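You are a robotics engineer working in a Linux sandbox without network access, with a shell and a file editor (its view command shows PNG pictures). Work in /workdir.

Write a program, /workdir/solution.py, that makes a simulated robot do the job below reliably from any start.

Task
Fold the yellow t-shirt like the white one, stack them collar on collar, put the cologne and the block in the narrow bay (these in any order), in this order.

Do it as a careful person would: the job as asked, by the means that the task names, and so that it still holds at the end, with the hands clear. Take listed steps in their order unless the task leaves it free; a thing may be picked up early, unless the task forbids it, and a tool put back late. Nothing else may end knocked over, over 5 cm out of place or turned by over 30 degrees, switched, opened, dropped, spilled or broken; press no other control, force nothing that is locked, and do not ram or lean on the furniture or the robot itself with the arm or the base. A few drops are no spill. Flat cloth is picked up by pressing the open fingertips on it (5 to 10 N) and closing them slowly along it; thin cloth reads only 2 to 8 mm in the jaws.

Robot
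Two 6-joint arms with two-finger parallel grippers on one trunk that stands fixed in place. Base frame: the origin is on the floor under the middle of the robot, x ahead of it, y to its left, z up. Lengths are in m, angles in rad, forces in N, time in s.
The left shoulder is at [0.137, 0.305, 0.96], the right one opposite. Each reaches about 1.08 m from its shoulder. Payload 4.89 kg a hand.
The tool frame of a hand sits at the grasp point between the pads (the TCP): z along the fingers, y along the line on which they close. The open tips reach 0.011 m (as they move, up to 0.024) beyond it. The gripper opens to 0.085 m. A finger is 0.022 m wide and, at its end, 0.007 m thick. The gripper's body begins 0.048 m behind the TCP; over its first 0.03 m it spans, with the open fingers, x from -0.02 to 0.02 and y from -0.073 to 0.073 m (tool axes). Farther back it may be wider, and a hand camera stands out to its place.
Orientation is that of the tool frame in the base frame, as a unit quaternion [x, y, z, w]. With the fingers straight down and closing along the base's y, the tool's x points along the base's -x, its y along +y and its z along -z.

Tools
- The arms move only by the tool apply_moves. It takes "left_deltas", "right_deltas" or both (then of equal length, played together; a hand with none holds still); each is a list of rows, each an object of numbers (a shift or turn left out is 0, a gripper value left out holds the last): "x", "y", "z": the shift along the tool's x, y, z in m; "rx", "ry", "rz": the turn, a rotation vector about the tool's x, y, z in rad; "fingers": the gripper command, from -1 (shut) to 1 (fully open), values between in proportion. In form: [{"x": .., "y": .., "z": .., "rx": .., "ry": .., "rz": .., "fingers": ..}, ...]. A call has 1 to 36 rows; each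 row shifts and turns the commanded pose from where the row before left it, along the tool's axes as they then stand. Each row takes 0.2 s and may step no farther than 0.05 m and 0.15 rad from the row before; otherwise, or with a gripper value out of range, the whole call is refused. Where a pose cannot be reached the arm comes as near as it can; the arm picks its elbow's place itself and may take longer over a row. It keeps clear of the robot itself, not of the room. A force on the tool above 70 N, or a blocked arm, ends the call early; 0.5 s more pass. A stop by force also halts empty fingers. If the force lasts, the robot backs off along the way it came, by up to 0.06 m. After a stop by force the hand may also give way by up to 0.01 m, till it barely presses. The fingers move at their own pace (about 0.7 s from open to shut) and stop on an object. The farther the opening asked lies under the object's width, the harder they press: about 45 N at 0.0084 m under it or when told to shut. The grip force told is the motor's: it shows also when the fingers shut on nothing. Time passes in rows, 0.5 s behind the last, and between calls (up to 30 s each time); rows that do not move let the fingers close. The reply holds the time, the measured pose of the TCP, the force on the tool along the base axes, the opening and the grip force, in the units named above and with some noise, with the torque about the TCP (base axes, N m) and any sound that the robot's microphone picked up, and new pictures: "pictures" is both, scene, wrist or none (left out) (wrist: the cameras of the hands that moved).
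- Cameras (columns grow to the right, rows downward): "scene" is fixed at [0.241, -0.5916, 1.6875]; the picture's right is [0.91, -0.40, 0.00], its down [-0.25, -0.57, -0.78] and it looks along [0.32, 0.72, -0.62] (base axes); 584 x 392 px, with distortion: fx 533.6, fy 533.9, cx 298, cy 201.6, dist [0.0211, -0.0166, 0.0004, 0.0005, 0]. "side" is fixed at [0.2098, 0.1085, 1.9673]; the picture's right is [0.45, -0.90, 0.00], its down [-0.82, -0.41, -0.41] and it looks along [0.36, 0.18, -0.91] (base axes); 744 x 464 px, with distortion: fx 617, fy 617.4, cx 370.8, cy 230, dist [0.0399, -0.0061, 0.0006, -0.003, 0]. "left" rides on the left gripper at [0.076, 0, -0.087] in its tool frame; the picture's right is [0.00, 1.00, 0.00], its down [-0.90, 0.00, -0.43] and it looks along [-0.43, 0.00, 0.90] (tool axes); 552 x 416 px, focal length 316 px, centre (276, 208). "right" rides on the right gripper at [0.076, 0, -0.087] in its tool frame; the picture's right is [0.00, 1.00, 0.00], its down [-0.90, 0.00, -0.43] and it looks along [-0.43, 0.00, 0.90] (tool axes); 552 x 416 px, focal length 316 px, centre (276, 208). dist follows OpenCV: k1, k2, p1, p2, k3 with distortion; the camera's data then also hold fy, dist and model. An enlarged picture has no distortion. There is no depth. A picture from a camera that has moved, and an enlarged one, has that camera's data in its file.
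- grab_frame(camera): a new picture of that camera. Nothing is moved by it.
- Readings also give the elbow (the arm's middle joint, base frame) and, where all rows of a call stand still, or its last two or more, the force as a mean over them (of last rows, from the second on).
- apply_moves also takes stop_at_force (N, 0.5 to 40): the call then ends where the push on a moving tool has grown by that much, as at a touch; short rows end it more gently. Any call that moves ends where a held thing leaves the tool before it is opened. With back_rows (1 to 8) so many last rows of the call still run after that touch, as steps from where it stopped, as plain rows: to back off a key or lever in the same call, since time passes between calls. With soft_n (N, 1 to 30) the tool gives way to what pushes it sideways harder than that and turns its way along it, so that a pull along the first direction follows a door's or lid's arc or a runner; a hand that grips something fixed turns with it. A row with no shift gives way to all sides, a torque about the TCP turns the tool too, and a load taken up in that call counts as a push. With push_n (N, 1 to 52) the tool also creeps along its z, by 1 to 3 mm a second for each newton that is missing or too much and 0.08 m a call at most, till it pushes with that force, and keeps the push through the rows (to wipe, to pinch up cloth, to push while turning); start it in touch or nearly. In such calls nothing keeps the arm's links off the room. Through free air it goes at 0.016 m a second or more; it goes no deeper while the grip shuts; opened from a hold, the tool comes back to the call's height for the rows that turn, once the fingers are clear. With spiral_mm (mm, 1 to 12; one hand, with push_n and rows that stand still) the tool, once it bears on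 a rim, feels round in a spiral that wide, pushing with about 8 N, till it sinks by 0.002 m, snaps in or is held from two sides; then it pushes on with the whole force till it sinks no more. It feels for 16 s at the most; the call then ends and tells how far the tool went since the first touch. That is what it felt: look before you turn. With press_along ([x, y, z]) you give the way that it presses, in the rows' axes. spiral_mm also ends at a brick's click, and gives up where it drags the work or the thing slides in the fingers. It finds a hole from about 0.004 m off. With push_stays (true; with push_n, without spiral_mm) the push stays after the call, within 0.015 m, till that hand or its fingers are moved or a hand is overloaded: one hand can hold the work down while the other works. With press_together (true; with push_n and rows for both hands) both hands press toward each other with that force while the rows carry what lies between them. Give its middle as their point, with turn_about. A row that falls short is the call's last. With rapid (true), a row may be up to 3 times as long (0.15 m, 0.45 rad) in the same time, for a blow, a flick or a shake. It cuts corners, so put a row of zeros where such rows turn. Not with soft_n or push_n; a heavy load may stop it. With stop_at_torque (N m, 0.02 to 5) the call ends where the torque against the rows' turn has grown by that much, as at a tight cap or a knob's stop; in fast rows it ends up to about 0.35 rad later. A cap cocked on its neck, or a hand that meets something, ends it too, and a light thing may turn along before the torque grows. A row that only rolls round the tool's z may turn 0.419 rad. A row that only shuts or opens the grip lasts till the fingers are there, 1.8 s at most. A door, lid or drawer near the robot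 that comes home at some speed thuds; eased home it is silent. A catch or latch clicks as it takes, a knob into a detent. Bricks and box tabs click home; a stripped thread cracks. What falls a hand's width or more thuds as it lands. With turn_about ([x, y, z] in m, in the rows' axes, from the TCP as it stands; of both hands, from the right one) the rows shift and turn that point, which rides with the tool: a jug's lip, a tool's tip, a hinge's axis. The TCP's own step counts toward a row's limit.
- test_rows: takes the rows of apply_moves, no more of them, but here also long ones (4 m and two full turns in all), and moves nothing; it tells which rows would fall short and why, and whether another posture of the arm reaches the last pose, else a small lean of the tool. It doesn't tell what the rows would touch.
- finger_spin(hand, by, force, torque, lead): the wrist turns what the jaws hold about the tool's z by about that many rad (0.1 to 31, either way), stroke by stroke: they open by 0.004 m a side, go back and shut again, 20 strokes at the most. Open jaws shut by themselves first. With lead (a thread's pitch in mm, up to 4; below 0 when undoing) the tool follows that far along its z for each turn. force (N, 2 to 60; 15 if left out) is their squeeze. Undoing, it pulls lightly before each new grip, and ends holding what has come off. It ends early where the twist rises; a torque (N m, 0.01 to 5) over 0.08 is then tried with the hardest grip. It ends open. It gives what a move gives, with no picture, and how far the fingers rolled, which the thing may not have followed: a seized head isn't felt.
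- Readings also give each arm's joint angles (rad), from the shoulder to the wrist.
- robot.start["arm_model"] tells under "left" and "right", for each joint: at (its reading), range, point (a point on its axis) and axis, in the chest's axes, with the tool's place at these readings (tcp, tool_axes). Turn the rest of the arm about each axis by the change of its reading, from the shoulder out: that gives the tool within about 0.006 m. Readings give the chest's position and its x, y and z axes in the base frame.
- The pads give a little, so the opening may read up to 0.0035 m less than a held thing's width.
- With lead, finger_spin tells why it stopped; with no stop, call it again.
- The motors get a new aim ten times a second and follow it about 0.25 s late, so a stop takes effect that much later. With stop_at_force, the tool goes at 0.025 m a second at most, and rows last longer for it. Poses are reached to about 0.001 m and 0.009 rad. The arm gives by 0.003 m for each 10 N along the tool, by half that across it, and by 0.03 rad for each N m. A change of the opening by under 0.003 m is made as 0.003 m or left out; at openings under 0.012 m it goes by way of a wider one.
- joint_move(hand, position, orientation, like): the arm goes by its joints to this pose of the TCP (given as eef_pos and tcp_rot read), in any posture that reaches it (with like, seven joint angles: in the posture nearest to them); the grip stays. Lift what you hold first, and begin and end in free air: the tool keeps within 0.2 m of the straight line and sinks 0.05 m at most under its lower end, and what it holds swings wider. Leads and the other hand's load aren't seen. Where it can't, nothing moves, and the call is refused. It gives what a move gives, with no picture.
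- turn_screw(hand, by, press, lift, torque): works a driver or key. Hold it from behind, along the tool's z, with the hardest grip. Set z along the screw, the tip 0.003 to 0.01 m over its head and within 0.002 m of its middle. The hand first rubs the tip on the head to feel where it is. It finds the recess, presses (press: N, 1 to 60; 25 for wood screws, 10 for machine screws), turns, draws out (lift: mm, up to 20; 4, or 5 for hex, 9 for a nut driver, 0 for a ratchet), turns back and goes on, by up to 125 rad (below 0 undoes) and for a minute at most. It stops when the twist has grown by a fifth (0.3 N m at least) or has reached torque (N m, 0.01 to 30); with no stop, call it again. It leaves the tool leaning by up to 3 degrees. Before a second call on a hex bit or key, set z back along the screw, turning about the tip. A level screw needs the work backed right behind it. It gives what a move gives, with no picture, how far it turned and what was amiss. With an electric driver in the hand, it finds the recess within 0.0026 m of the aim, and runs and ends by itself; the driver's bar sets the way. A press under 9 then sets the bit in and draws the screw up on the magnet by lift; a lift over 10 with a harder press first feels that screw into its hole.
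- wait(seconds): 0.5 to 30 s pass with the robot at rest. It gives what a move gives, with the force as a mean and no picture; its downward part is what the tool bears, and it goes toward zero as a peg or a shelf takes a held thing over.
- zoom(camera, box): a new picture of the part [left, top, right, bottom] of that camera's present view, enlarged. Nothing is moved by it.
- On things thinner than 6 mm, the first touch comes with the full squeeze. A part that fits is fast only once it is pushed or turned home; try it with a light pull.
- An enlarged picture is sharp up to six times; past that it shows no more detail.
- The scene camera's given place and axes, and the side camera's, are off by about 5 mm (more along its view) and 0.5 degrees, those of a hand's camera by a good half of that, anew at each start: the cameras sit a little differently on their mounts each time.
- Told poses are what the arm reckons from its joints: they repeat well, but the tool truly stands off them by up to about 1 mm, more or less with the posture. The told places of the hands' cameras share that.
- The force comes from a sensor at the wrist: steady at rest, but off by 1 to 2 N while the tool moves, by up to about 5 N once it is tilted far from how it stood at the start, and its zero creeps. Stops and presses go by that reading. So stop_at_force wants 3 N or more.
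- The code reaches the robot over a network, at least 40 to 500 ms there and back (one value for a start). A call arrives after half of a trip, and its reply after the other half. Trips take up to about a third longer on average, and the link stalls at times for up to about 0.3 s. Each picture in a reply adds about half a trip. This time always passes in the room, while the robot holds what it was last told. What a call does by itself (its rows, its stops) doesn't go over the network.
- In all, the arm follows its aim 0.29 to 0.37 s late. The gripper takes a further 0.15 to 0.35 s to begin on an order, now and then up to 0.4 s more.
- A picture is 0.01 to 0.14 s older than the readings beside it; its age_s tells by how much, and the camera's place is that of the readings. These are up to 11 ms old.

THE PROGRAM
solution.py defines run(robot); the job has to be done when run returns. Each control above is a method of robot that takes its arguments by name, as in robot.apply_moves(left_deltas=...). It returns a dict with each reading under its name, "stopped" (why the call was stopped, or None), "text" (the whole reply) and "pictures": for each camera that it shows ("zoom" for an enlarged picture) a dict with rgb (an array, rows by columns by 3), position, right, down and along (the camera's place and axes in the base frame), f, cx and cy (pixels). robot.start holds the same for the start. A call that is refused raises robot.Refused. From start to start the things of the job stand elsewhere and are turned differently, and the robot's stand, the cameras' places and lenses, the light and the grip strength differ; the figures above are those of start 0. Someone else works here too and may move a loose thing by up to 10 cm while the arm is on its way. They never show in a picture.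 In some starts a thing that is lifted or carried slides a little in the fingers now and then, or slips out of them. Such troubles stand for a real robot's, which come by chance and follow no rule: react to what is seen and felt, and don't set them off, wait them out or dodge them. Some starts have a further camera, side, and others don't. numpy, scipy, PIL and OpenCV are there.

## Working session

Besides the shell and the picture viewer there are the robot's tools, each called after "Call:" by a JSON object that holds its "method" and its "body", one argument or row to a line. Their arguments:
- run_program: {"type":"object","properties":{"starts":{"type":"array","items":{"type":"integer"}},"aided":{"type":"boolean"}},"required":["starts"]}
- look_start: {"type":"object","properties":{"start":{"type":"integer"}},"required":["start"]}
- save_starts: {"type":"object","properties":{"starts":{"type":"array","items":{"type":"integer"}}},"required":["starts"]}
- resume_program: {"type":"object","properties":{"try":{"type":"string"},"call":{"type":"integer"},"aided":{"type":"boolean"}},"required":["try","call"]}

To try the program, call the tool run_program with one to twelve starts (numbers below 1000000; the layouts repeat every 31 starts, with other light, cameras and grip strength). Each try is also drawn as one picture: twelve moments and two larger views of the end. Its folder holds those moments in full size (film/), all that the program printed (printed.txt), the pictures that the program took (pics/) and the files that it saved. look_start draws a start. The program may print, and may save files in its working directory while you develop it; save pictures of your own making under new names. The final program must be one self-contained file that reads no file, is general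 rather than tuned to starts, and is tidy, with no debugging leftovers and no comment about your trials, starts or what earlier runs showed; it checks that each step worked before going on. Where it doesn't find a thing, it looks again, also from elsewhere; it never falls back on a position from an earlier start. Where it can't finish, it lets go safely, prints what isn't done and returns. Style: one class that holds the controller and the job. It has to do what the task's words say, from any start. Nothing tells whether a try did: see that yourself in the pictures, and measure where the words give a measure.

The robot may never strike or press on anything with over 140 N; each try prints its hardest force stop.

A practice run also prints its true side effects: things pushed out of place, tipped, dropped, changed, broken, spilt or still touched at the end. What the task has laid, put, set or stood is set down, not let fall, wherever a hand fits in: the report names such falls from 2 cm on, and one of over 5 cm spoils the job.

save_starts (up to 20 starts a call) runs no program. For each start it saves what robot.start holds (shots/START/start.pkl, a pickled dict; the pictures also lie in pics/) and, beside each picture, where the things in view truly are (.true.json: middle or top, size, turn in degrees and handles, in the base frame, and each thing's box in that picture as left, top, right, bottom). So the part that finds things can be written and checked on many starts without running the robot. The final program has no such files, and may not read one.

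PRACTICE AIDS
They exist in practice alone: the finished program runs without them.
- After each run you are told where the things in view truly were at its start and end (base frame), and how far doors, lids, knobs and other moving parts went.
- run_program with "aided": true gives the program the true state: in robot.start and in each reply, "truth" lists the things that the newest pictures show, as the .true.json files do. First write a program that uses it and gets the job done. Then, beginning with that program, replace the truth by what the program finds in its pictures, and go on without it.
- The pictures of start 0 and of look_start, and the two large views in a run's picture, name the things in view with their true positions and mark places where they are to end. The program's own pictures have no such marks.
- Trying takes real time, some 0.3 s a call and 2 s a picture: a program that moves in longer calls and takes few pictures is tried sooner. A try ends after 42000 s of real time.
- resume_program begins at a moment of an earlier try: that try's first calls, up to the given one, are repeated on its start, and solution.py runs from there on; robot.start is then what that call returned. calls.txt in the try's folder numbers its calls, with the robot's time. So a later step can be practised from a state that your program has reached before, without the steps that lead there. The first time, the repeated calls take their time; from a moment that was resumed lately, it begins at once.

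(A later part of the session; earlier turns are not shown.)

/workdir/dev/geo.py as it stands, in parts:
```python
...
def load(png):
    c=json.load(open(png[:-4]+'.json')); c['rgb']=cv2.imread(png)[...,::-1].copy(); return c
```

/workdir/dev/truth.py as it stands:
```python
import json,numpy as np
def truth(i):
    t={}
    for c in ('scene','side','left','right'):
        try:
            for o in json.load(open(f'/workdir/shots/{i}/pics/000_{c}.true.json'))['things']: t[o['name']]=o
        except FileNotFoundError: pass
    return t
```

```bash
cd /workdir; cat src/e_open.py src/f_fold.py; echo ------; cat dev/devjob.py; echo ------; cat dev/e13.py; echo -----; cat dev/mk.sh dev/build.sh dev/ed.py; ls dev
```

```text
    # ---------------------------------------------------------------- opening the shirt out

    def pinch_pair(self, places, directions, strictness, turns=(0.0, 0.0)):
        """(cost, poses) for pinching at the left and at the right hand's place; no poses if that cannot be done."""
        poses, costs = {}, {}
        for hand, place, across, turn in 2 * list(zip(HANDS, places, directions, turns)):
            others = {other: pose for other, pose in poses.items() if other != hand and np.isfinite(costs[other])}
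            costs[hand], poses[hand] = self.pinch_pose(hand, place, across, strictness=strictness, turn=turn, beside=others)
        cost = sum(min(costs[hand], 3 + 10 * max(self.distance(hand, place) - 1.0, 0)) for hand, place in zip(HANDS, places))
        uncrossed = unit(places[0] - places[1]) @ self.baseline
        good = np.isfinite(sum(costs.values())) and self.arm_gap(poses) > -0.005 and uncrossed > -0.3
        return cost - 1.5 * uncrossed + 100 * (uncrossed <= -0.3) + 2 * (not good), poses if good else None

    def share_out(self, places, directions, strictness=0.3):
        """Which hand takes which of two places: (place for each hand, pose for each hand or None if out of reach)."""
        (_, poses), order = min(((self.pinch_pair(places[::order], directions[::order], strictness), order) for order in (1, -1)),
                                key=lambda plan: plan[0][0])
        return dict(zip(HANDS, places[::order])), poses

    def hang_by(self, view, places, directions, hold, lead, thickness=0.008, strictness=0.3):
        """Hang the shirt by two places and lay it down with the part that now lies toward 'lead' in front.

        True if that was done; false if the places first had to be pulled within reach.
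        """
        mine, poses = self.share_out(places, directions, strictness)
        if poses is None:
            self.bring_within_reach(view, mine)
            return False
        self.spread(poses, hold, 1 if lead is None else int(np.sign(left_of(lead) @ (mine['left'] - mine['right']))), thickness)
        return True

    def shake_out(self, view):
        """Hang the shirt by two far-apart corners, stitched ones if they show, and lay it down."""
        corners = self.corners(view)
        pair = max(((a, b) for i, a in enumerate(corners) for b in corners[:i]),
                   key=lambda pair: length(pair[0]['point'] - pair[1]['point']) + sum(3 * min(c['stitch'], 0.085) for c in pair))
        self.note('hanging the shirt by two corners')
        return self.hang_by(view, [c['point'] + 0.022 * c['inward'] for c in pair], [c['edge'] for c in pair], CORNER_HOLD, None, 0.016)

    def edge_grip(self, view, point, inset=0.013):
        """A place just inside the outline next to a point, and the outline's direction there."""
        i = length(view['outline'] - point).argmin()
        return view['outline'][i] + inset * view['inward'][i], left_of(view['inward'][i])

    def face_up(self, view):
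        """Whether the print on the shirt's front shows."""
        return (self.coloured(view['rgb'], 'orange') & morph(view['mask'], cv2.MORPH_ERODE, 4)).sum() > 120

    def hang_by_shoulders(self, view, fit, across=0.15, flip=False):
        """Hang the shirt by its shoulders and lay it down."""
        along = np.interp(across, PATTERN[6:3:-1, 1], PATTERN[6:3:-1, 0])
        grips = [self.edge_grip(view, fit['origin'] + np.array([along, side * across]) @ fit['axes']) for side in (1, -1)]
        self.note('hanging the shirt by its shoulders')
        hold = dict(SHOULDER_HOLD, span=2 * across - 0.02, hang=along - 0.005, half=(PATTERN[1:7] - [along - 0.012, 0])[::-1])
        return self.hang_by(view, *zip(*grips), hold, fit['axes'][0] * (-1 if flip else 1))

    def hang_by_hem(self, view, fit, across=0.127):
        """Hang the shirt by its hem, which lets the shoulders fall open, and lay it down."""
        grips = [self.edge_grip(view, fit['origin'] + side * across * fit['axes'][1]) for side in (1, -1)]
        self.note('hanging the shirt by its hem')
        return self.hang_by(view, *zip(*grips), HEM_HOLD, -fit['axes'][0])

    # ---------------------------------------------------------------- folding

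    @staticmethod
    def in_shirt(fit, points):
        """Coordinates from the hem to the collar and across."""
        return (points - fit['origin']) @ fit['axes'].T

    def fold_in_half(self, view, fit):
        """Lift the shirt at both ends of its middle line and lay it down with the lower half underneath."""
        inside = self.in_shirt(fit, view['outline'])
        across = inside[abs(inside[:, 0] - HALFWAY) < 0.006, 1]
        places = [(HALFWAY, min(across.max(), 0.155) - 0.016), (HALFWAY, max(across.min(), -0.155) + 0.016)]
        self.note('folding the shirt in two')
        return self.hang_by(view, fit['origin'] + places @ fit['axes'], [fit['axes'][0]] * 2, HALF_HOLD, -fit['axes'][0], strictness=1.0)

    @staticmethod
    def lay_points(pile, order, across):
        """Places over a pile for the left and the right hand; with order 1 the left one holds the collar end."""
        return [pile['centre'] + (grip - pile['size'][0] / 2) * pile['along'] + across * left_of(pile['along'])
                for grip in SIDE_GRIPS[::order]]

    def stacking_slack(self, pile, order):
        """How much reach the arms have to spare when they lay the shirt on a pile (or on each of many)."""
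        limits = [0.1 * (order * pile['along'] @ self.baseline + 0.3)]
        stations = [[at_height(point, self.z + 0.07) for point in self.lay_points(pile, order, across)] for across in (-CREASE, CREASE)]
        for points in stations:
            for hand, point in zip(HANDS, points):
                limits += [1.02 - self.distance(hand, point), self.distance(hand, point) - 0.33,
                           self.table['size'][1] - 0.08 - self.on_table(point[..., :2])[..., 1]]
        slack = np.atleast_1d(np.min(limits, 0))
        near = slack > -0.02
        for points in stations if near.any() else ():
            gap = self.likely_gap({hand: point.reshape(-1, 3)[near] for hand, point in zip(HANDS, points)})
            slack[near] = np.minimum(slack[near], gap + 0.01)
        return slack

    def stacking_places(self, order, clear=True):
        """(costs, centres, turns) of the tray's moves after which both hands reach all of the white shirt, least first."""
        centres, turns = self.tray_places(clear)
        slack = self.stacking_slack(self.with_tray(self.pile, centres, turns), order)
        costs = length(centres - self.tray['centre']) + 0.15 * abs(turns) + 6 * np.maximum(0.02 - slack, 0)
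        costs[1:] += 0.1
        best = [i for i in np.argsort(costs) if slack[i] > -0.02]
        return costs[best], centres[best], turns[best]

    def stacking_stands(self):
        """For each order of the hands, the cost of the tray's least move and the place that it then takes."""
        stands = {}
        for order in (1, -1):
            costs, centres, turns = self.stacking_places(order, False)
            if len(costs):
                stands[order] = costs[0], self.with_tray(self.tray, centres[0], turns[0])
        return stands

    def stacking_limits(self, pairs, cover, collar, stands):
        """How well the hands reach a side of the halved shirt, and how much room that leaves for the tray."""
        limits = [np.full(len(cover), -0.1)]
        for order, (cost, tray) in stands.items():
            reach = np.min([np.maximum(*(self.distance(hand, place) for hand, place in zip(HANDS, pair[::order]))) for pair in pairs], 0)
            limits.append(np.minimum(np.minimum(HALF_HOLD['reach'] - reach, self.outside(tray, cover).min(1) - 0.01),
                                     0.1 * (order * collar @ self.baseline + 0.1)) - 0.04 * cost)
        return [np.max(limits, 0)]

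    def plan_stack(self, fit):
        """Which side to lift, with which hand at the collar end, and where the tray has to stand for it."""
        plans = []
        for order in (1, -1):
            costs, centres, turns = self.stacking_places(order)
            for cost, centre, turn in zip(costs[:1500], centres, turns):
                slide = (centre, turn) if turn or length(centre - self.tray['centre']) else None
                if slide and not self.tray_grip(*slide):
                    continue
                ends = self.lay_points(self.with_tray(self.pile, centre, turn), order, 0.0)
                for side in (1, -1):
                    places = fit['origin'] + [(HALFWAY + grip, side * CREASE) for grip in SIDE_GRIPS[::order]] @ fit['axes']
                    twists = [self.line_of(*ends) - self.line_of(*places) + self.bearing(hand, place) - self.bearing(hand, end)
                              for hand, place, end in zip(HANDS, places, ends)]
                    effort, poses = self.pinch_pair(places, [fit['axes'][1]] * 2, 1.0, twists)
                    plans.append(dict(cost=3 * cost + effort + 10 * (poses is None), order=order, side=side, slide=slide,
                                      places=dict(zip(HANDS, places)), poses=poses))
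                break
        if not plans:
            raise Failed('the tray cannot be brought within reach of both hands')
        return min(plans, key=lambda plan: plan['cost'])

    def fold_onto_pile(self, view, fit):
        """Hang the halved shirt by one side's fold line and lay it on the white one, out and back, so that both
        sides end underneath. True if that was done; false if it first had to be pulled within reach."""
        plan = self.plan_stack(fit)
        if plan['poses'] is None:
            self.bring_within_reach(view, plan['places'], 0.96)
            return False
        if plan['slide']:
            self.slide_tray(*plan['slide'])
        self.note('folding the sides under and laying the shirt on the white one')
        middle, line, span = self.take_hold(plan['poses'], 0.014)
        way = plan['side'] * left_of(self.pile['along'])

        def over_pile(across, height):
            ends = self.lay_points(self.pile, plan['order'], plan['side'] * across)
            return self.between(sum(ends) / 2, self.line_of(*ends), span, PILE_HEIGHT + height)

        top = PILE_HEIGHT + SIDE_LAY[0][1] + 0.02
        self.play(self.raised(0.03), self.between(middle, line, span, top), speed=0.15)
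        self.play(*self.swing(middle, line, span, self.lay_points(self.pile, plan['order'], plan['side'] * SIDE_LAY[0][0]), top), speed=0.15)
        self.shirt_at = self.pile['centre']
        self.play(*(over_pile(*step) for step in SIDE_LAY[:-1]), self.trailing(over_pile(*SIDE_LAY[-1]), way), speed=0.1)
        self.slip_off(HANDS, way, 0.02)
        return True

    def swing(self, middle, line, span, goals, height):
        """Stages that take a hold across to the two hands' goals."""
        return [self.between(middle + part * (sum(goals) / 2 - middle), line + part * (self.line_of(*goals) - line), span, height)
                for part in np.linspace(0, 1, 7)[1:]]
------


import time, pickle, traceback
np.set_printoptions(precision=3, suppress=True, linewidth=200)
class Counted:
    def __init__(s,r): s.r=r; s.n=0; s.start=r.start; s.Refused=r.Refused
    def __getattr__(s,k):
        f=getattr(s.r,k)
        def g(**a): s.n+=1; return f(**a)
        return g
class Dev(Job):
    def __init__(s, robot):
        s.t0=time.time(); s.truth={}; s.n=0; Job.__init__(s, Counted(robot)); s.read(robot.start)
    def read(s, reply):
        t=reply.get('truth')
        if t:
            for o in (t['things'] if isinstance(t,dict) else t): s.truth[o['name']]=o
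        if reply.get('stopped') and 'as much as was asked' not in reply['stopped']: s.note('STOP '+reply['stopped'][:110])
        if 'left_eef_pos' in reply and len(reply['text'].split('clock:')[0])>3 and not reply.get('stopped'): s.note('TEXT '+reply['text'].split('clock:')[0][:150])
        return Job.read(s, reply)
    def note(s, text):
        with open('log.txt','a') as f: f.write('%5.0f|%4.0f %s\n'%(s.state['clock'],time.time()-s.t0,text))
    film=()
    def shot(s,tag,at,size=0.3,cams=('scene','side')):
        for cam in cams:
            p=s.robot.start['pictures'].get(cam) or getattr(s,'fixed',{}).get(cam)
            if p is None: continue
            c=s.project(p,at); r=size*p['f']/length(at-p['position']); H,W=p['rgb'].shape[:2]
            box=[int(np.clip(c[0]-r,0,W-40)),int(np.clip(c[1]-r,0,H-40)),int(np.clip(c[0]+r,40,W)),int(np.clip(c[1]+r,40,H))]
            z=s.robot.zoom(camera=cam,box=box)['pictures']['zoom']; s.k=getattr(s,'k',0)+1; cv2.imwrite('shot%02d_%s_%s.png'%(s.k,tag,cam),z['rgb'][...,::-1])
    def move(s, paths, **kw):
        n=len(next(iter(paths.values())))
        if s.film and n==s.film[0] and all(s.opening[h]<0.001 for h in paths) and max(p[-2][2] for p in paths.values())<s.z+0.1:
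            cuts=[0,*s.film[1:],n]; s.film=()
            for a,b in zip(cuts,cuts[1:]):
                r=s.move({h:p[a:b] for h,p in paths.items()},**kw)
                at=np.mean([s.now(h)[:3] for h in paths],0); at[2]=(at[2]+s.z)/2; s.shot('n%d_%d'%(n,b),at,0.26,('scene',))
                if r: break
            return r
        r=Job.move(s, paths, **kw)
        if not r:
            for h in paths:
                e=length(s.now(h)[:3]-paths[h][-1][:3])
                if e>0.012: s.note('  off by %.3f %s at %s'%(e,h,paths[h][-1]))
        return r
    def pinch(s, poses, *a, **k):
        r=Job.pinch(s, poses, *a, **k); s.note('  pinch '+' '.join('%s z%.0f t%.1f w%.0f F%.0f'%(h[0],1000*(s.now(h)[2]-s.z),length(s.now(h)[4:6]),1000*s.width(h),s.state[h+'_force'][2]) for h in poses)); return r
    def see_shirt(s):
        v=Job.see_shirt(s); s.n+=1; y=s.truth.get('yellow t-shirt')
        pickle.dump(dict(centre=v['grid'].mean((0,1)),rgb=np.clip(v['rgb'],0,255).astype(np.uint8),mask=np.packbits(v['mask']),truth=y,table=s.table,tray=s.tray,pile=s.pile,bay=s.bay,gains=s.gains,call=s.robot.n,things=s.things,z=s.z,clock=s.state['clock']),open('see%02d.pkl'%s.n,'wb'))
        s.note('  see%02d area %.4f %s call %d'%(s.n,v['area'],(y['lies_open'],y['top_z']) if y else '',s.robot.n)); return v
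    def report(s):
        T=s.truth
        for n,t in s.things.items():
            if n in T: print('   ',n,t['place'],'err',t['place']-T[n]['centre'][:2],'tilt',T[n]['tilt'])
        if 'narrow bay' in T: print('    bay err',s.bay['centre']-T['narrow bay']['top'][:2],s.bay['size'],'pile err',s.pile['centre']-T['folded white t-shirt']['centre'][:2],s.pile['size'],'%.1f'%(np.degrees(angle_of(s.pile['along']))-T['narrow bay']['yaw']),'table',s.table['corner'],s.table['size'])
    def restore(s, f):
        d=pickle.load(open('/workdir/runs/'+f+'.pkl','rb'))
        for k in('table','tray','pile','bay','things','z','gains'): setattr(s,k,d[k])
        n=d['rgb'].shape[0]; grid=s.grid(d['centre'],n*MAP_STEP+1e-6,MAP_STEP); mask=np.unpackbits(d['mask'])[:n*n].reshape(n,n)>0
        s.shirt_at=grid[mask].mean(0); s.robot.n=d['call']; s.n=int(f[-2:]); s.shirt_top=0.04
        v=s.describe(grid,d['rgb'].astype(np.float32),mask); s.shirt_outline=v['outline'][::4]
        return v
------
def run(robot):
    import os; S=int(os.getcwd().split('start')[-1])
    j=Dev(robot)
    if S in (0,3,5,12):
        spread=j.spread
        j.spread=lambda poses,hold,side=None,thickness=0.008: spread(poses,hold,-1 if hold is CORNER_HOLD else side,thickness)
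    j.survey(); j.see_shirt(); j.make_room(); j.clear_work_area()
    def look(shape='flat'):
        v=j.see_shirt(); F=j.fit_pattern(v,shape); j.note('%s score %.2f up %d'%(shape,F['score'],j.face_up(v))); return v,F
    def tried(f,*a):
        try: return f(*a)
        except Slipped:
            j.note('SLIPPED'); j.film=(); j.set_down(HANDS); return False
    for _ in range(4):
        if tried(j.shake_out,j.see_shirt()): break
    done=0; flipped=False
    for _ in range(5):
        v,F=look()
        if F['score']>.55 and j.face_up(v) and v['area']>.112: break
        if F['score']<.2: tried(j.shake_out,v); continue
        if flipped:
            if tried(j.hang_by_hem,v,F): flipped=False; done+=1
            continue
        if done and j.face_up(v) and F['score']>.4 and v['area']>.105: break
        flip=not j.face_up(v)
        if tried(j.hang_by_shoulders,v,F,0.15,flip): flipped=flip; done+=1
    for _ in range(3):
        if tried(j.fold_in_half,v,F): break
        v,F=look()
    v,F=look('halved')
    for _ in range(3):
        j.film=(7,1,2,3,4,5)
        if tried(j.fold_onto_pile,v,F): break
        v,F=look('halved')
    look('folded'); j.shot('end',at_height(j.pile['centre'],j.z+0.04),0.2)
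    if j.tray_home:
        j.slide_tray(j.tray_home['centre'],wrap(angle_of(j.tray_home['along'])-angle_of(j.tray['along'])))
    for name,sign in (('cologne',1),('block',-1)):
        j.note('carry %s %s'%(name,j.carry(name,j.bay['centre']+sign*0.05*j.bay['along'],True)))
    j.travel({h:j.home(h) for h in HANDS})
-----
#!/bin/bash
cd /workdir; cat dev/devjob.py dev/$1.py > dev/tail.py; dev/build.sh dev/tail.py
#!/bin/bash
# usage: build.sh [dev tail]
cd /workdir; cat src/[a-y]*_*.py ${1:-src/z_run.py} > solution.py; python3 -m py_compile solution.py
def sub(f,a,b,n=1):
    s=open(f).read(); assert s.count(a)>=1,(f,a); open(f,'w').write(s.replace(a,b) if n==0 else s.replace(a,b,n))
def cut(f,a,b,new):
    s=open(f).read(); i=s.index(a); k=s.index(b,i) if b else len(s); open(f,'w').write(s[:i]+new+s[k:])
A,B,C,T,D,E,F,G=('/workdir/src/%s.py'%n for n in('a_core','b_see','c_things','ca_tray','d_cloth','e_open','f_fold','g_job'))
base.py
build.sh
devjob.py
e1.py
e10.py
e11.py
e12.py
e13.py
e2.py
e3.py
e4.py
e5.py
e6.py
e7.py
e8.py
e9.py
ed.py
fits.py
geo.py
kin.py
kinsim.py
lib.py
mk.sh
rows.py
rows2.py
sheet.py
shots.py
shots2.py
show.py
strip.py
t_c.py
t_col.py
t_crease.py
t_cz.py
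t_end.py
t_frz.py
t_gap.py
t_geo.py
t_kin.py
t_lay.py
t_meas.py
t_own.py
t_pat.py
t_plan.py
t_plan2.py
t_room.py
t_st.py
t_table.py
t_things.py
t_tp.py
t_tr.py
tables.pkl
tail.py
truth.py
```

```bash
cd /workdir; cat dev/lib.py; cat dev/t_end.py; cat dev/t_meas.py; cat dev/kinsim.py; python3 - <<'E'
import pickle,glob
for s in (6,2,4):
    f=sorted(glob.glob('/workdir/runs/017_start%d/see*.pkl'%s))[-1]
    d=pickle.load(open(f,'rb')); print(f,d['truth'],d['pile'])
E
ls runs/017_start6; cat runs/017_start6/log.txt
```

```text
import glob,pickle,sys,time,json
sys.path.insert(0,'/workdir/dev')
from sheet import sheet
from truth import truth
exec(''.join(open(f).read() for f in sorted(glob.glob('/workdir/src/[a-y]*_*.py'))))
np.set_printoptions(precision=3,suppress=True,linewidth=220)
class Fake:
    def __init__(s,i): s.start=pickle.load(open(f'/workdir/shots/{i}/start.pkl','rb'))
def bgr(a): return np.clip(a,0,255).astype(np.uint8)[...,::-1].copy()
def poly(j,im,grid,pts,col,closed=True,t=1): cv2.polylines(im,[np.round(j.cell_of(grid,pts)).astype(np.int32)],closed,col,t)
def boxpts(b): return b['centre']+np.array([[1,1],[1,-1],[-1,-1],[-1,1]])*b['size']/2@np.array([b['along'],left_of(b['along'])])
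def tablepts(t): return t['corner']+np.array([[0,0],[1,0],[1,1],[0,1]])*t['size']@t['axes']
def loadpic(f):
    d=json.load(open(f[:-4]+'.json')); p={k:(np.array(v) if isinstance(v,list) else v) for k,v in d.items()}
    p['rgb']=cv2.imread(f)[...,::-1].copy(); h,w=p['rgb'].shape[:2]; fr=np.ones((h,w),bool)
    if f.endswith(('left.png','right.png')): fr[255:,:175]=False; fr[255:,385:]=False
    p['free']=fr; return p
def loadsee(f):
    d=pickle.load(open(f,'rb')); n=d['rgb'].shape[0]; grid=Job.grid(d['centre'],n*MAP_STEP+1e-6,MAP_STEP); mask=np.unpackbits(d['mask'])[:n*n].reshape(n,n)>0
    o=max(cv2.findContours(mask.astype(np.uint8),cv2.RETR_EXTERNAL,cv2.CHAIN_APPROX_NONE)[0],key=len)
    v=dict(grid=grid,rgb=d['rgb'].astype(np.float32),mask=mask,outline=Job.place_of(grid,o[:,0]),area=mask.sum()*1e-6)
    import re; j=Job(Fake(int(re.search(r'start(\d+)',f).group(1))%31))
    for k in('table','tray','pile','things','z'): setattr(j,k,d[k])
    v=j.describe(grid,v['rgb'],mask); j.shirt_at=grid[mask].mean(0); j.shirt_outline=v['outline'][::8]
    return j,v,d
def cropsee(j,v,im,size=0.6,out=None):
    c=j.cell_of(v['grid'],(v['outline'].min(0)+v['outline'].max(0))/2); n=int(size*1000); r=cv2.getRectSubPix(im,(n,n),(float(c[0]),float(c[1])))
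    return cv2.resize(r,(out,out),interpolation=cv2.INTER_AREA) if out else r
from lib import *
import os
# usage: t_end.py px cols run/seeNN ... : rectifies the last hand picture before that call into the pile's frame
def pile_map(j,p,h,size=0.32):
    t=(np.arange(int(size*1000))+.5)*.001-size/2; U,V=np.meshgrid(t,-t); g=j.pile['centre']+U[...,None]*j.pile['along']+V[...,None]*left_of(j.pile['along'])
    return j.rectify(p,g,j.z+h),U,V
if __name__=='__main__':
  ims=[];labs=[]
  for a in sys.argv[3:]:
    f='/workdir/runs/'+a+'.pkl'; j,v,d=loadsee(f); R=os.path.dirname(f)
    calls=[l.split() for l in open(R+'/calls.txt')]; n=sum(c[-1] in('grab_frame','zoom') for c in calls[:d['call']])
    fs=[x for x in sorted(glob.glob(R+'/pics/*.png')) if '/000_' not in x][:n]; p=loadpic([x for x in fs if x.endswith(('left.png','right.png'))][-1])
    (rgb,ok),U,V=pile_map(j,p,0.04); m=largest(j.coloured(rgb,'yellow')); L,W=j.pile['size']/2
    print(a,'eye',j.within(j.pile,p['position'][:2]),'u',np.array([U[m].min()+L,U[m].max()-L]),'v',np.array([V[m].min()+W,V[m].max()-W]),j.pile['size'],'top',d['truth']['top_z'] if d['truth'] else '')
    im=cv2.resize(bgr(rgb*190/np.median(rgb[m][:,0])),(int(sys.argv[1]),)*2); k=int(sys.argv[1])/0.32
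    cv2.rectangle(im,(int((.16-L)*k),int((.16-W)*k)),(int((.16+L)*k),int((.16+W)*k)),(255,0,0),1); ims.append(im); labs.append(a)
  sheet(ims,'/workdir/view/a.png',int(sys.argv[2]),labels=labs)
from lib import *
ims=[];labs=[]
for a in sys.argv[1:]:
  a,_,shape=a.partition(':'); shape=shape or 'flat'
  for f in sorted(glob.glob('/workdir/runs/'+a+'.pkl')):
    j,v,d=loadsee(f); F=j.fit_pattern(v,shape); y=d['truth']; P=F['in_place']; n=f[15:-4].replace('start','').replace('see','')
    top=j.shortfall(v,F,'collar','shoulder'); side=j.shortfall(v,F,'side'); hem=j.shortfall(v,F,'hem' if shape=='flat' else 'fold')
    print('%-9s %.2f s%.2f %s col %.1f %.1f sh %.1f %.1f hem %.1f %.1f | top %2.0f side %2.0f hem %2.0f cr %.1f low %.1f'%(n,y['lies_open'] if y else 0,F['score'],'P' if v['print'] is not None else 'u' if v['face_up'] else '-',P['collar',1],P['collar',-1],P['shoulder',1],P['shoulder',-1],P.get(('hem',1),0),P.get(('hem',-1),0),1000*top,1000*side,1000*hem,j.creased(v,F,(.19,.355),.09),j.creased(v,F,(.03,.2),.13,.22)))
    im=bgr(v['rgb']*190/np.median(v['rgb'][v['mask']][:,0])); h=SHAPES[shape][0]; poly(j,im,v['grid'],F['origin']+np.vstack([h,h[::-1]*[1,-1]])@F['axes'],(255,0,0),True,2)
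    ims.append(cropsee(j,v,im,0.6,200)); labs.append(n)
sheet(ims,'/workdir/view/a.png',7,labels=labs)
# kinematic stand-in: no cloth; the shirt's frame follows from the hands
from t_room import *
import os; VERB=os.environ.get('V'); SIDES=eval(os.environ.get('SIDES','(1,-1)'))
class KR:
    class Refused(Exception): pass
    def __init__(s,j): s.j=j
    def apply_moves(s,**a):
        j=s.j; st=dict(j.state); st['stopped']=None; st['text']=''
        n=len(next(v for k,v in a.items() if k.endswith('_deltas')))
        for i in range(n):
            for h in HANDS:
                if h+'_deltas' not in a: continue
                r=a[h+'_deltas'][i]; R=Rotation.from_quat(st[h+'_tcp_rot'])
                st[h+'_eef_pos']=np.array(st[h+'_eef_pos'])+R.apply([r.get(k,0) for k in 'xyz'])
                st[h+'_tcp_rot']=(R*Rotation.from_rotvec([r.get(k,0) for k in('rx','ry','rz')])).as_quat()
                if 'fingers' in r: st[h+'_grip_width']=max((r['fingers']+1)/2*OPEN,0.004)
            j.state=st; P={h:j.now(h) for h in HANDS}
            for h in HANDS:
                ang,left,ch=j.joints(h,P[h]); L=j.arms[h]['limits']
                j.worst['reach']=min(j.worst.get('reach',1),left); j.worst['lim']=min(j.worst.get('lim',1),(ang-L[:,0]).min(),(L[:,1]-ang).min())
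                j.worst['wall']=min(j.worst.get('wall',1),j.table['size'][1]-j.on_table(ch[:,:2])[:,1].max()); j.worst['cam']=min(j.worst.get('cam',1),ch[7,2]-j.z)
                j.worst['lean']=max(j.worst.get('lean',0),length(P[h][4:6])); j.worst['clr']=min(j.worst.get('clr',1),j.clearance(P[h]) if j.now(h)[2]<j.z+0.1 and j.outside(j.tray,P[h][:2])>0 else 1)
            if VERB: print('   ',' '.join('%s %s'%(h[0],np.r_[P[h][:2],P[h][2]-j.z,P[h][3:6]].round(2)) for h in HANDS),'gap %.3f cam %.3f %.3f'%(j.arm_gap(P),*(j.joints(h,P[h])[2][7,2]-j.z for h in HANDS)),j.log[-1:]) if j.arm_gap(P)<-0.005 or min(j.joints(h,P[h])[2][7,2]-j.z for h in HANDS)<0.035 else 0
            j.worst['gap']=min(j.worst.get('gap',1),j.arm_gap(P)); st['clock']+=0.2
        return st
class KJ(Job):
    def note(s,t): s.log.append(t)
    def touch_down(s,hands,depth,force=5):
        s.move({h:[s.shifted(s.now(h),[0,0,-0.008])] for h in hands}); return True
    def move(s,paths,**k):
        if k.get('stop_at_force')==3.0:
            d=s.now('left')[:2]-s.now('right')[:2]; e=(s.want+0.012-length(d))/2*unit(d)
            paths={'left':[s.shifted(s.now('left'),e)],'right':[s.shifted(s.now('right'),-e)]}
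        return Job.move(s,paths,**k)
    def pinch(s,poses,*a):
        s.pinched=poses; return Job.pinch(s,poses,*a)
    def plan_lay(s,hold,*a,**k):
        s.plan=Job.plan_lay(s,hold,*a,**k); s.want=hold['span']; return s.plan
    def find_tray(s,*a): pass
    def slide_tray(s,c,t):
        s.slid='tray %.2f %.0f'%(length(c-s.tray['centre']),np.degrees(t)); Job.slide_tray(s,c,t); s.drawn.append(s.corners_of(s.tray))
    def take_hold(s,p,*a):
        r=Job.take_hold(s,p,*a); s.want=getattr(s,'fix',0) or s.want; return r
    def drag(s,place,goal,*a): s.dragged=goal-place
    def synth(s,origin,a0,shape='flat'):
        A=np.array([a0,left_of(a0)]); P=np.concatenate([SHAPES[shape][0],SHAPES[shape][0][::-1]*[1,-1]])@A+origin
        g=s.grid(P.mean(0),0.9,MAP_STEP); m=np.zeros(g.shape[:2],np.uint8); cv2.fillPoly(m,[np.round(s.cell_of(g,P)).astype(np.int32)],1)
        v=s.describe(g,np.zeros(g.shape[:2]+(3,),np.float32),m>0); s.shirt_at=g[m>0].mean(0); s.shirt_outline=v['outline'][::4]
        w=s.worst; s.worst={}; h=s.nearer_hand(s.shirt_at); s.travel({k:s.view_pose(k,s.shirt_at,0.52) if k==h else s.home(k) for k in HANDS},0.1)
        s.drawn.append(P); return v,dict(origin=origin,axes=A)
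    def mid(s): return (s.plan['left'][1]+s.plan['right'][1])/2
def make(i):
    j,t=setup(i); j.__class__=KJ; j.robot=KR(j); j.worst={}; j.log=[]; j.drawn=[]; j.dragged=None; j.travel({h:j.home(h) for h in HANDS}); return j,t
def kind(j):
    a=np.degrees(angle_of(j.table['axes'][0])); return 'A' if j.nearer_hand(j.table['corner']+j.table['size']/2@j.table['axes'])=='left' else ('C' if abs(abs(a)-90)<20 else 'B')
def rep(j,name,axis=None):
    w=j.worst; bad=''.join(' %s=%.3f'%(k,w[k]) for k,l in(('reach',-0.001),('lim',0.03),('wall',0.06),('cam',0.035),('gap',-0.005),('clr',0.0)) if k in w and w[k]<l)
    sk='' if axis is None else ' skew '+'/'.join('%.0f'%np.degrees(np.arcsin(min(1,abs(heading(p[3])@axis)))) for p in j.pinched.values())
    j.worst={}; return '%s%s%s'%(name,sk,bad)
def chain(i,hem):
    out=[]; drawn=[]
    for side in SIDES:
        j,t=make(i); K=kind(j); j.slid=''; j.fix=0; t0=time.time()
        if hasattr(j,'make_room'):
            j.synth(np.array([9.,9]),np.array([1.,0])) if 0 else None; j.shirt_at=np.array(t['yellow t-shirt']['centre'][:2]); j.shirt_outline=j.shirt_at+0.115*heading(np.arange(40)*np.pi/20); j.make_room(); out.append(rep(j,j.slid)); j.slid=''
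        p=j.plan_lay(SHOULDER_HOLD,side); out.append('\n     S2%+d %.0f'%(side,1000*p['slack'])); v,F=j.synth(j.mid()-0.38*p['along'],p['along'])
        if hem is not None:
            ok=j.hang_by_hem(v,F); out.append(rep(j,'H %s'%('%.0f'%(1000*j.plan['slack']) if ok else 'DRAG')))
            if not ok: continue
            v,F=j.synth(j.mid()+0.015*j.plan['along'],-j.plan['along'])
        if not j.fold_in_half(v,F): out.append('L DRAG %s'%j.dragged); continue
        out.append(rep(j,'L %.0f'%(1000*j.plan['slack']),F['axes'][0]))
        a0=-j.plan['along']; v,F=j.synth(j.mid()-(HALFWAY+PLEAT)*a0,a0,'halved')
        if not j.fold_onto_pile(v,F): out.append('W DRAG %s'%j.dragged); continue
        out.append(rep(j,'W '+j.slid,F['axes'][1]))
        if j.tray_home: j.slide_tray(j.tray_home['centre'],wrap(angle_of(j.tray_home['along'])-angle_of(j.tray['along']))); j.drawn.pop(); out.append(rep(j,'back'))
        out.append('%.0fs'%(time.time()-t0))
    print(i,K,' | '.join(out),flush=True)
    g=j.grid([0.65,0.2],1.4,0.003); im=np.full(g.shape[:2]+(3,),30,np.uint8)
    im[(j.distance('left',g)<1.05)&(j.distance('right',g)<1.05)&(j.table_margin(g)>0)]=(70,70,70)
    poly(j,im,g,tablepts(j.table),(200,200,200)); poly(j,im,g,boxpts(j.tray),(200,200,0))
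    for P,c in zip(j.drawn[::-1],[(255,255,255),(0,255,0),(0,255,255),(255,0,255),(255,0,0)]): poly(j,im,g,P,c)
    return im[:,30:400]
if __name__=='__main__':
    hem={'n':None,'f':True,'s':False}[sys.argv[1]]; I=list(map(int,sys.argv[2:]))
    sheet([chain(i,hem) for i in I],'/workdir/view/a.png',5,labels=[str(i) for i in I])
/workdir/runs/017_start6/see06.pkl {'name': 'yellow t-shirt', 'centre': [0.782, 0.083, 0.78], 'corners': [[0.901, 0.171, 0.768], [0.677, 0.141, 0.787], [0.683, 0.013, 0.775], [0.895, 0.001, 0.782]], 'top_z': 0.807, 'own_corners': [[0.848, 0.061, 0.778], [0.856, 0.084, 0.776], [0.81, 0.102, 0.771], [0.828, 0.013, 0.766]], 'lies_open': 0.26, 'neck': [0.902, 0.095, 0.767]} {'centre': array([0.79027431, 0.09134146]), 'along': array([0.99944491, 0.03331478]), 'size': array([0.21864528, 0.17956696])}
/workdir/runs/017_start2/see08.pkl {'name': 'yellow t-shirt', 'centre': [0.673, 0.0, 0.78], 'corners': [[0.588, 0.08, 0.785], [0.556, -0.058, 0.779], [0.764, -0.095, 0.785], [0.791, 0.071, 0.784]], 'top_z': 0.801, 'own_corners': [[0.766, -0.015, 0.771], [0.744, -0.032, 0.771], [0.72, 0.026, 0.774], [0.686, -0.063, 0.766]], 'lies_open': 0.25, 'neck': [0.785, -0.001, 0.777]} {'centre': array([0.67423564, 0.00803787]), 'along': array([ 0.99322253, -0.11622821]), 'size': array([0.2158991 , 0.17903365])}
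/workdir/runs/017_start4/see09.pkl {'name': 'yellow t-shirt', 'centre': [0.766, 0.075, 0.779], 'corners': [[0.93, 0.146, 0.769], [0.622, 0.138, 0.746], [0.706, -0.021, 0.761], [0.907, -0.012, 0.773]], 'top_z': 0.821, 'own_corners': [[0.72, -0.017, 0.752], [0.634, 0.138, 0.746], [0.819, 0.106, 0.783], [0.837, -0.004, 0.766]], 'lies_open': 0.29, 'neck': [0.923, 0.076, 0.766]} {'centre': array([0.80776297, 0.08606487]), 'along': array([ 0.99920096, -0.03996802]), 'size': array([0.21754607, 0.17909678])}
calls.txt
film
film.png
log.txt
pics
printed.txt
see01.pkl
see02.pkl
see03.pkl
see04.pkl
see05.pkl
see06.pkl
shot01_n7_1_scene.png
shot02_n7_2_scene.png
shot03_n7_3_scene.png
shot04_n7_4_scene.png
shot05_n7_5_scene.png
shot06_n7_7_scene.png
shot07_end_scene.png
shot08_end_side.png
solution.py
   20|  13 the table is 0.739 m high
   30|  24   see01 area 0.0355 (0.24, 0.813) call 14
   30|  63 parking the block
   69|  84 parking the cologne
   92| 102   see02 area 0.0353 (0.24, 0.813) call 37
   92| 102 hanging the shirt by two corners
  107| 192   pinch l z5 t0.2 w4 F2 r z5 t0.0 w3 F2
  114| 260 the shirt hangs 0.38 m wide
  130| 346   see03 area 0.0924 (0.61, 0.779) call 51
  130| 346 flat score 0.30 up 1
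  130| 346 hanging the shirt by its shoulders
  152| 492   pinch l z8 t0.5 w2 F-0 r z8 t0.4 w4 F3
  158| 533 the shirt hangs 0.29 m wide
  176| 598   see04 area 0.1338 (0.88, 0.769) call 68
  176| 599 flat score 0.48 up 1
  176| 599 folding the shirt in two
  198| 706   pinch l z4 t0.0 w3 F2 r z3 t0.0 w4 F2
  203| 751 the shirt hangs 0.29 m wide
  215| 833   see05 area 0.0800 (0.52, 0.775) call 79
  215| 833 halved score 0.54 up 1
  221| 838 sliding the tray
  238| 852 folding the sides under and laying the shirt on the white one
  254| 972   pinch l z6 t0.0 w3 F2 r z5 t0.0 w4 F4
  284|1266   see06 area 0.0417 (0.26, 0.807) call 111
  284|1266 folded score 0.63 up 1
  288|1269 sliding the tray
  318|1321 STOP stopped in row 20 (right hand): the held thing left the tool; the commanded pose is now the measured one
  326|1323 carry cologne False
  352|1342 carry block True
```

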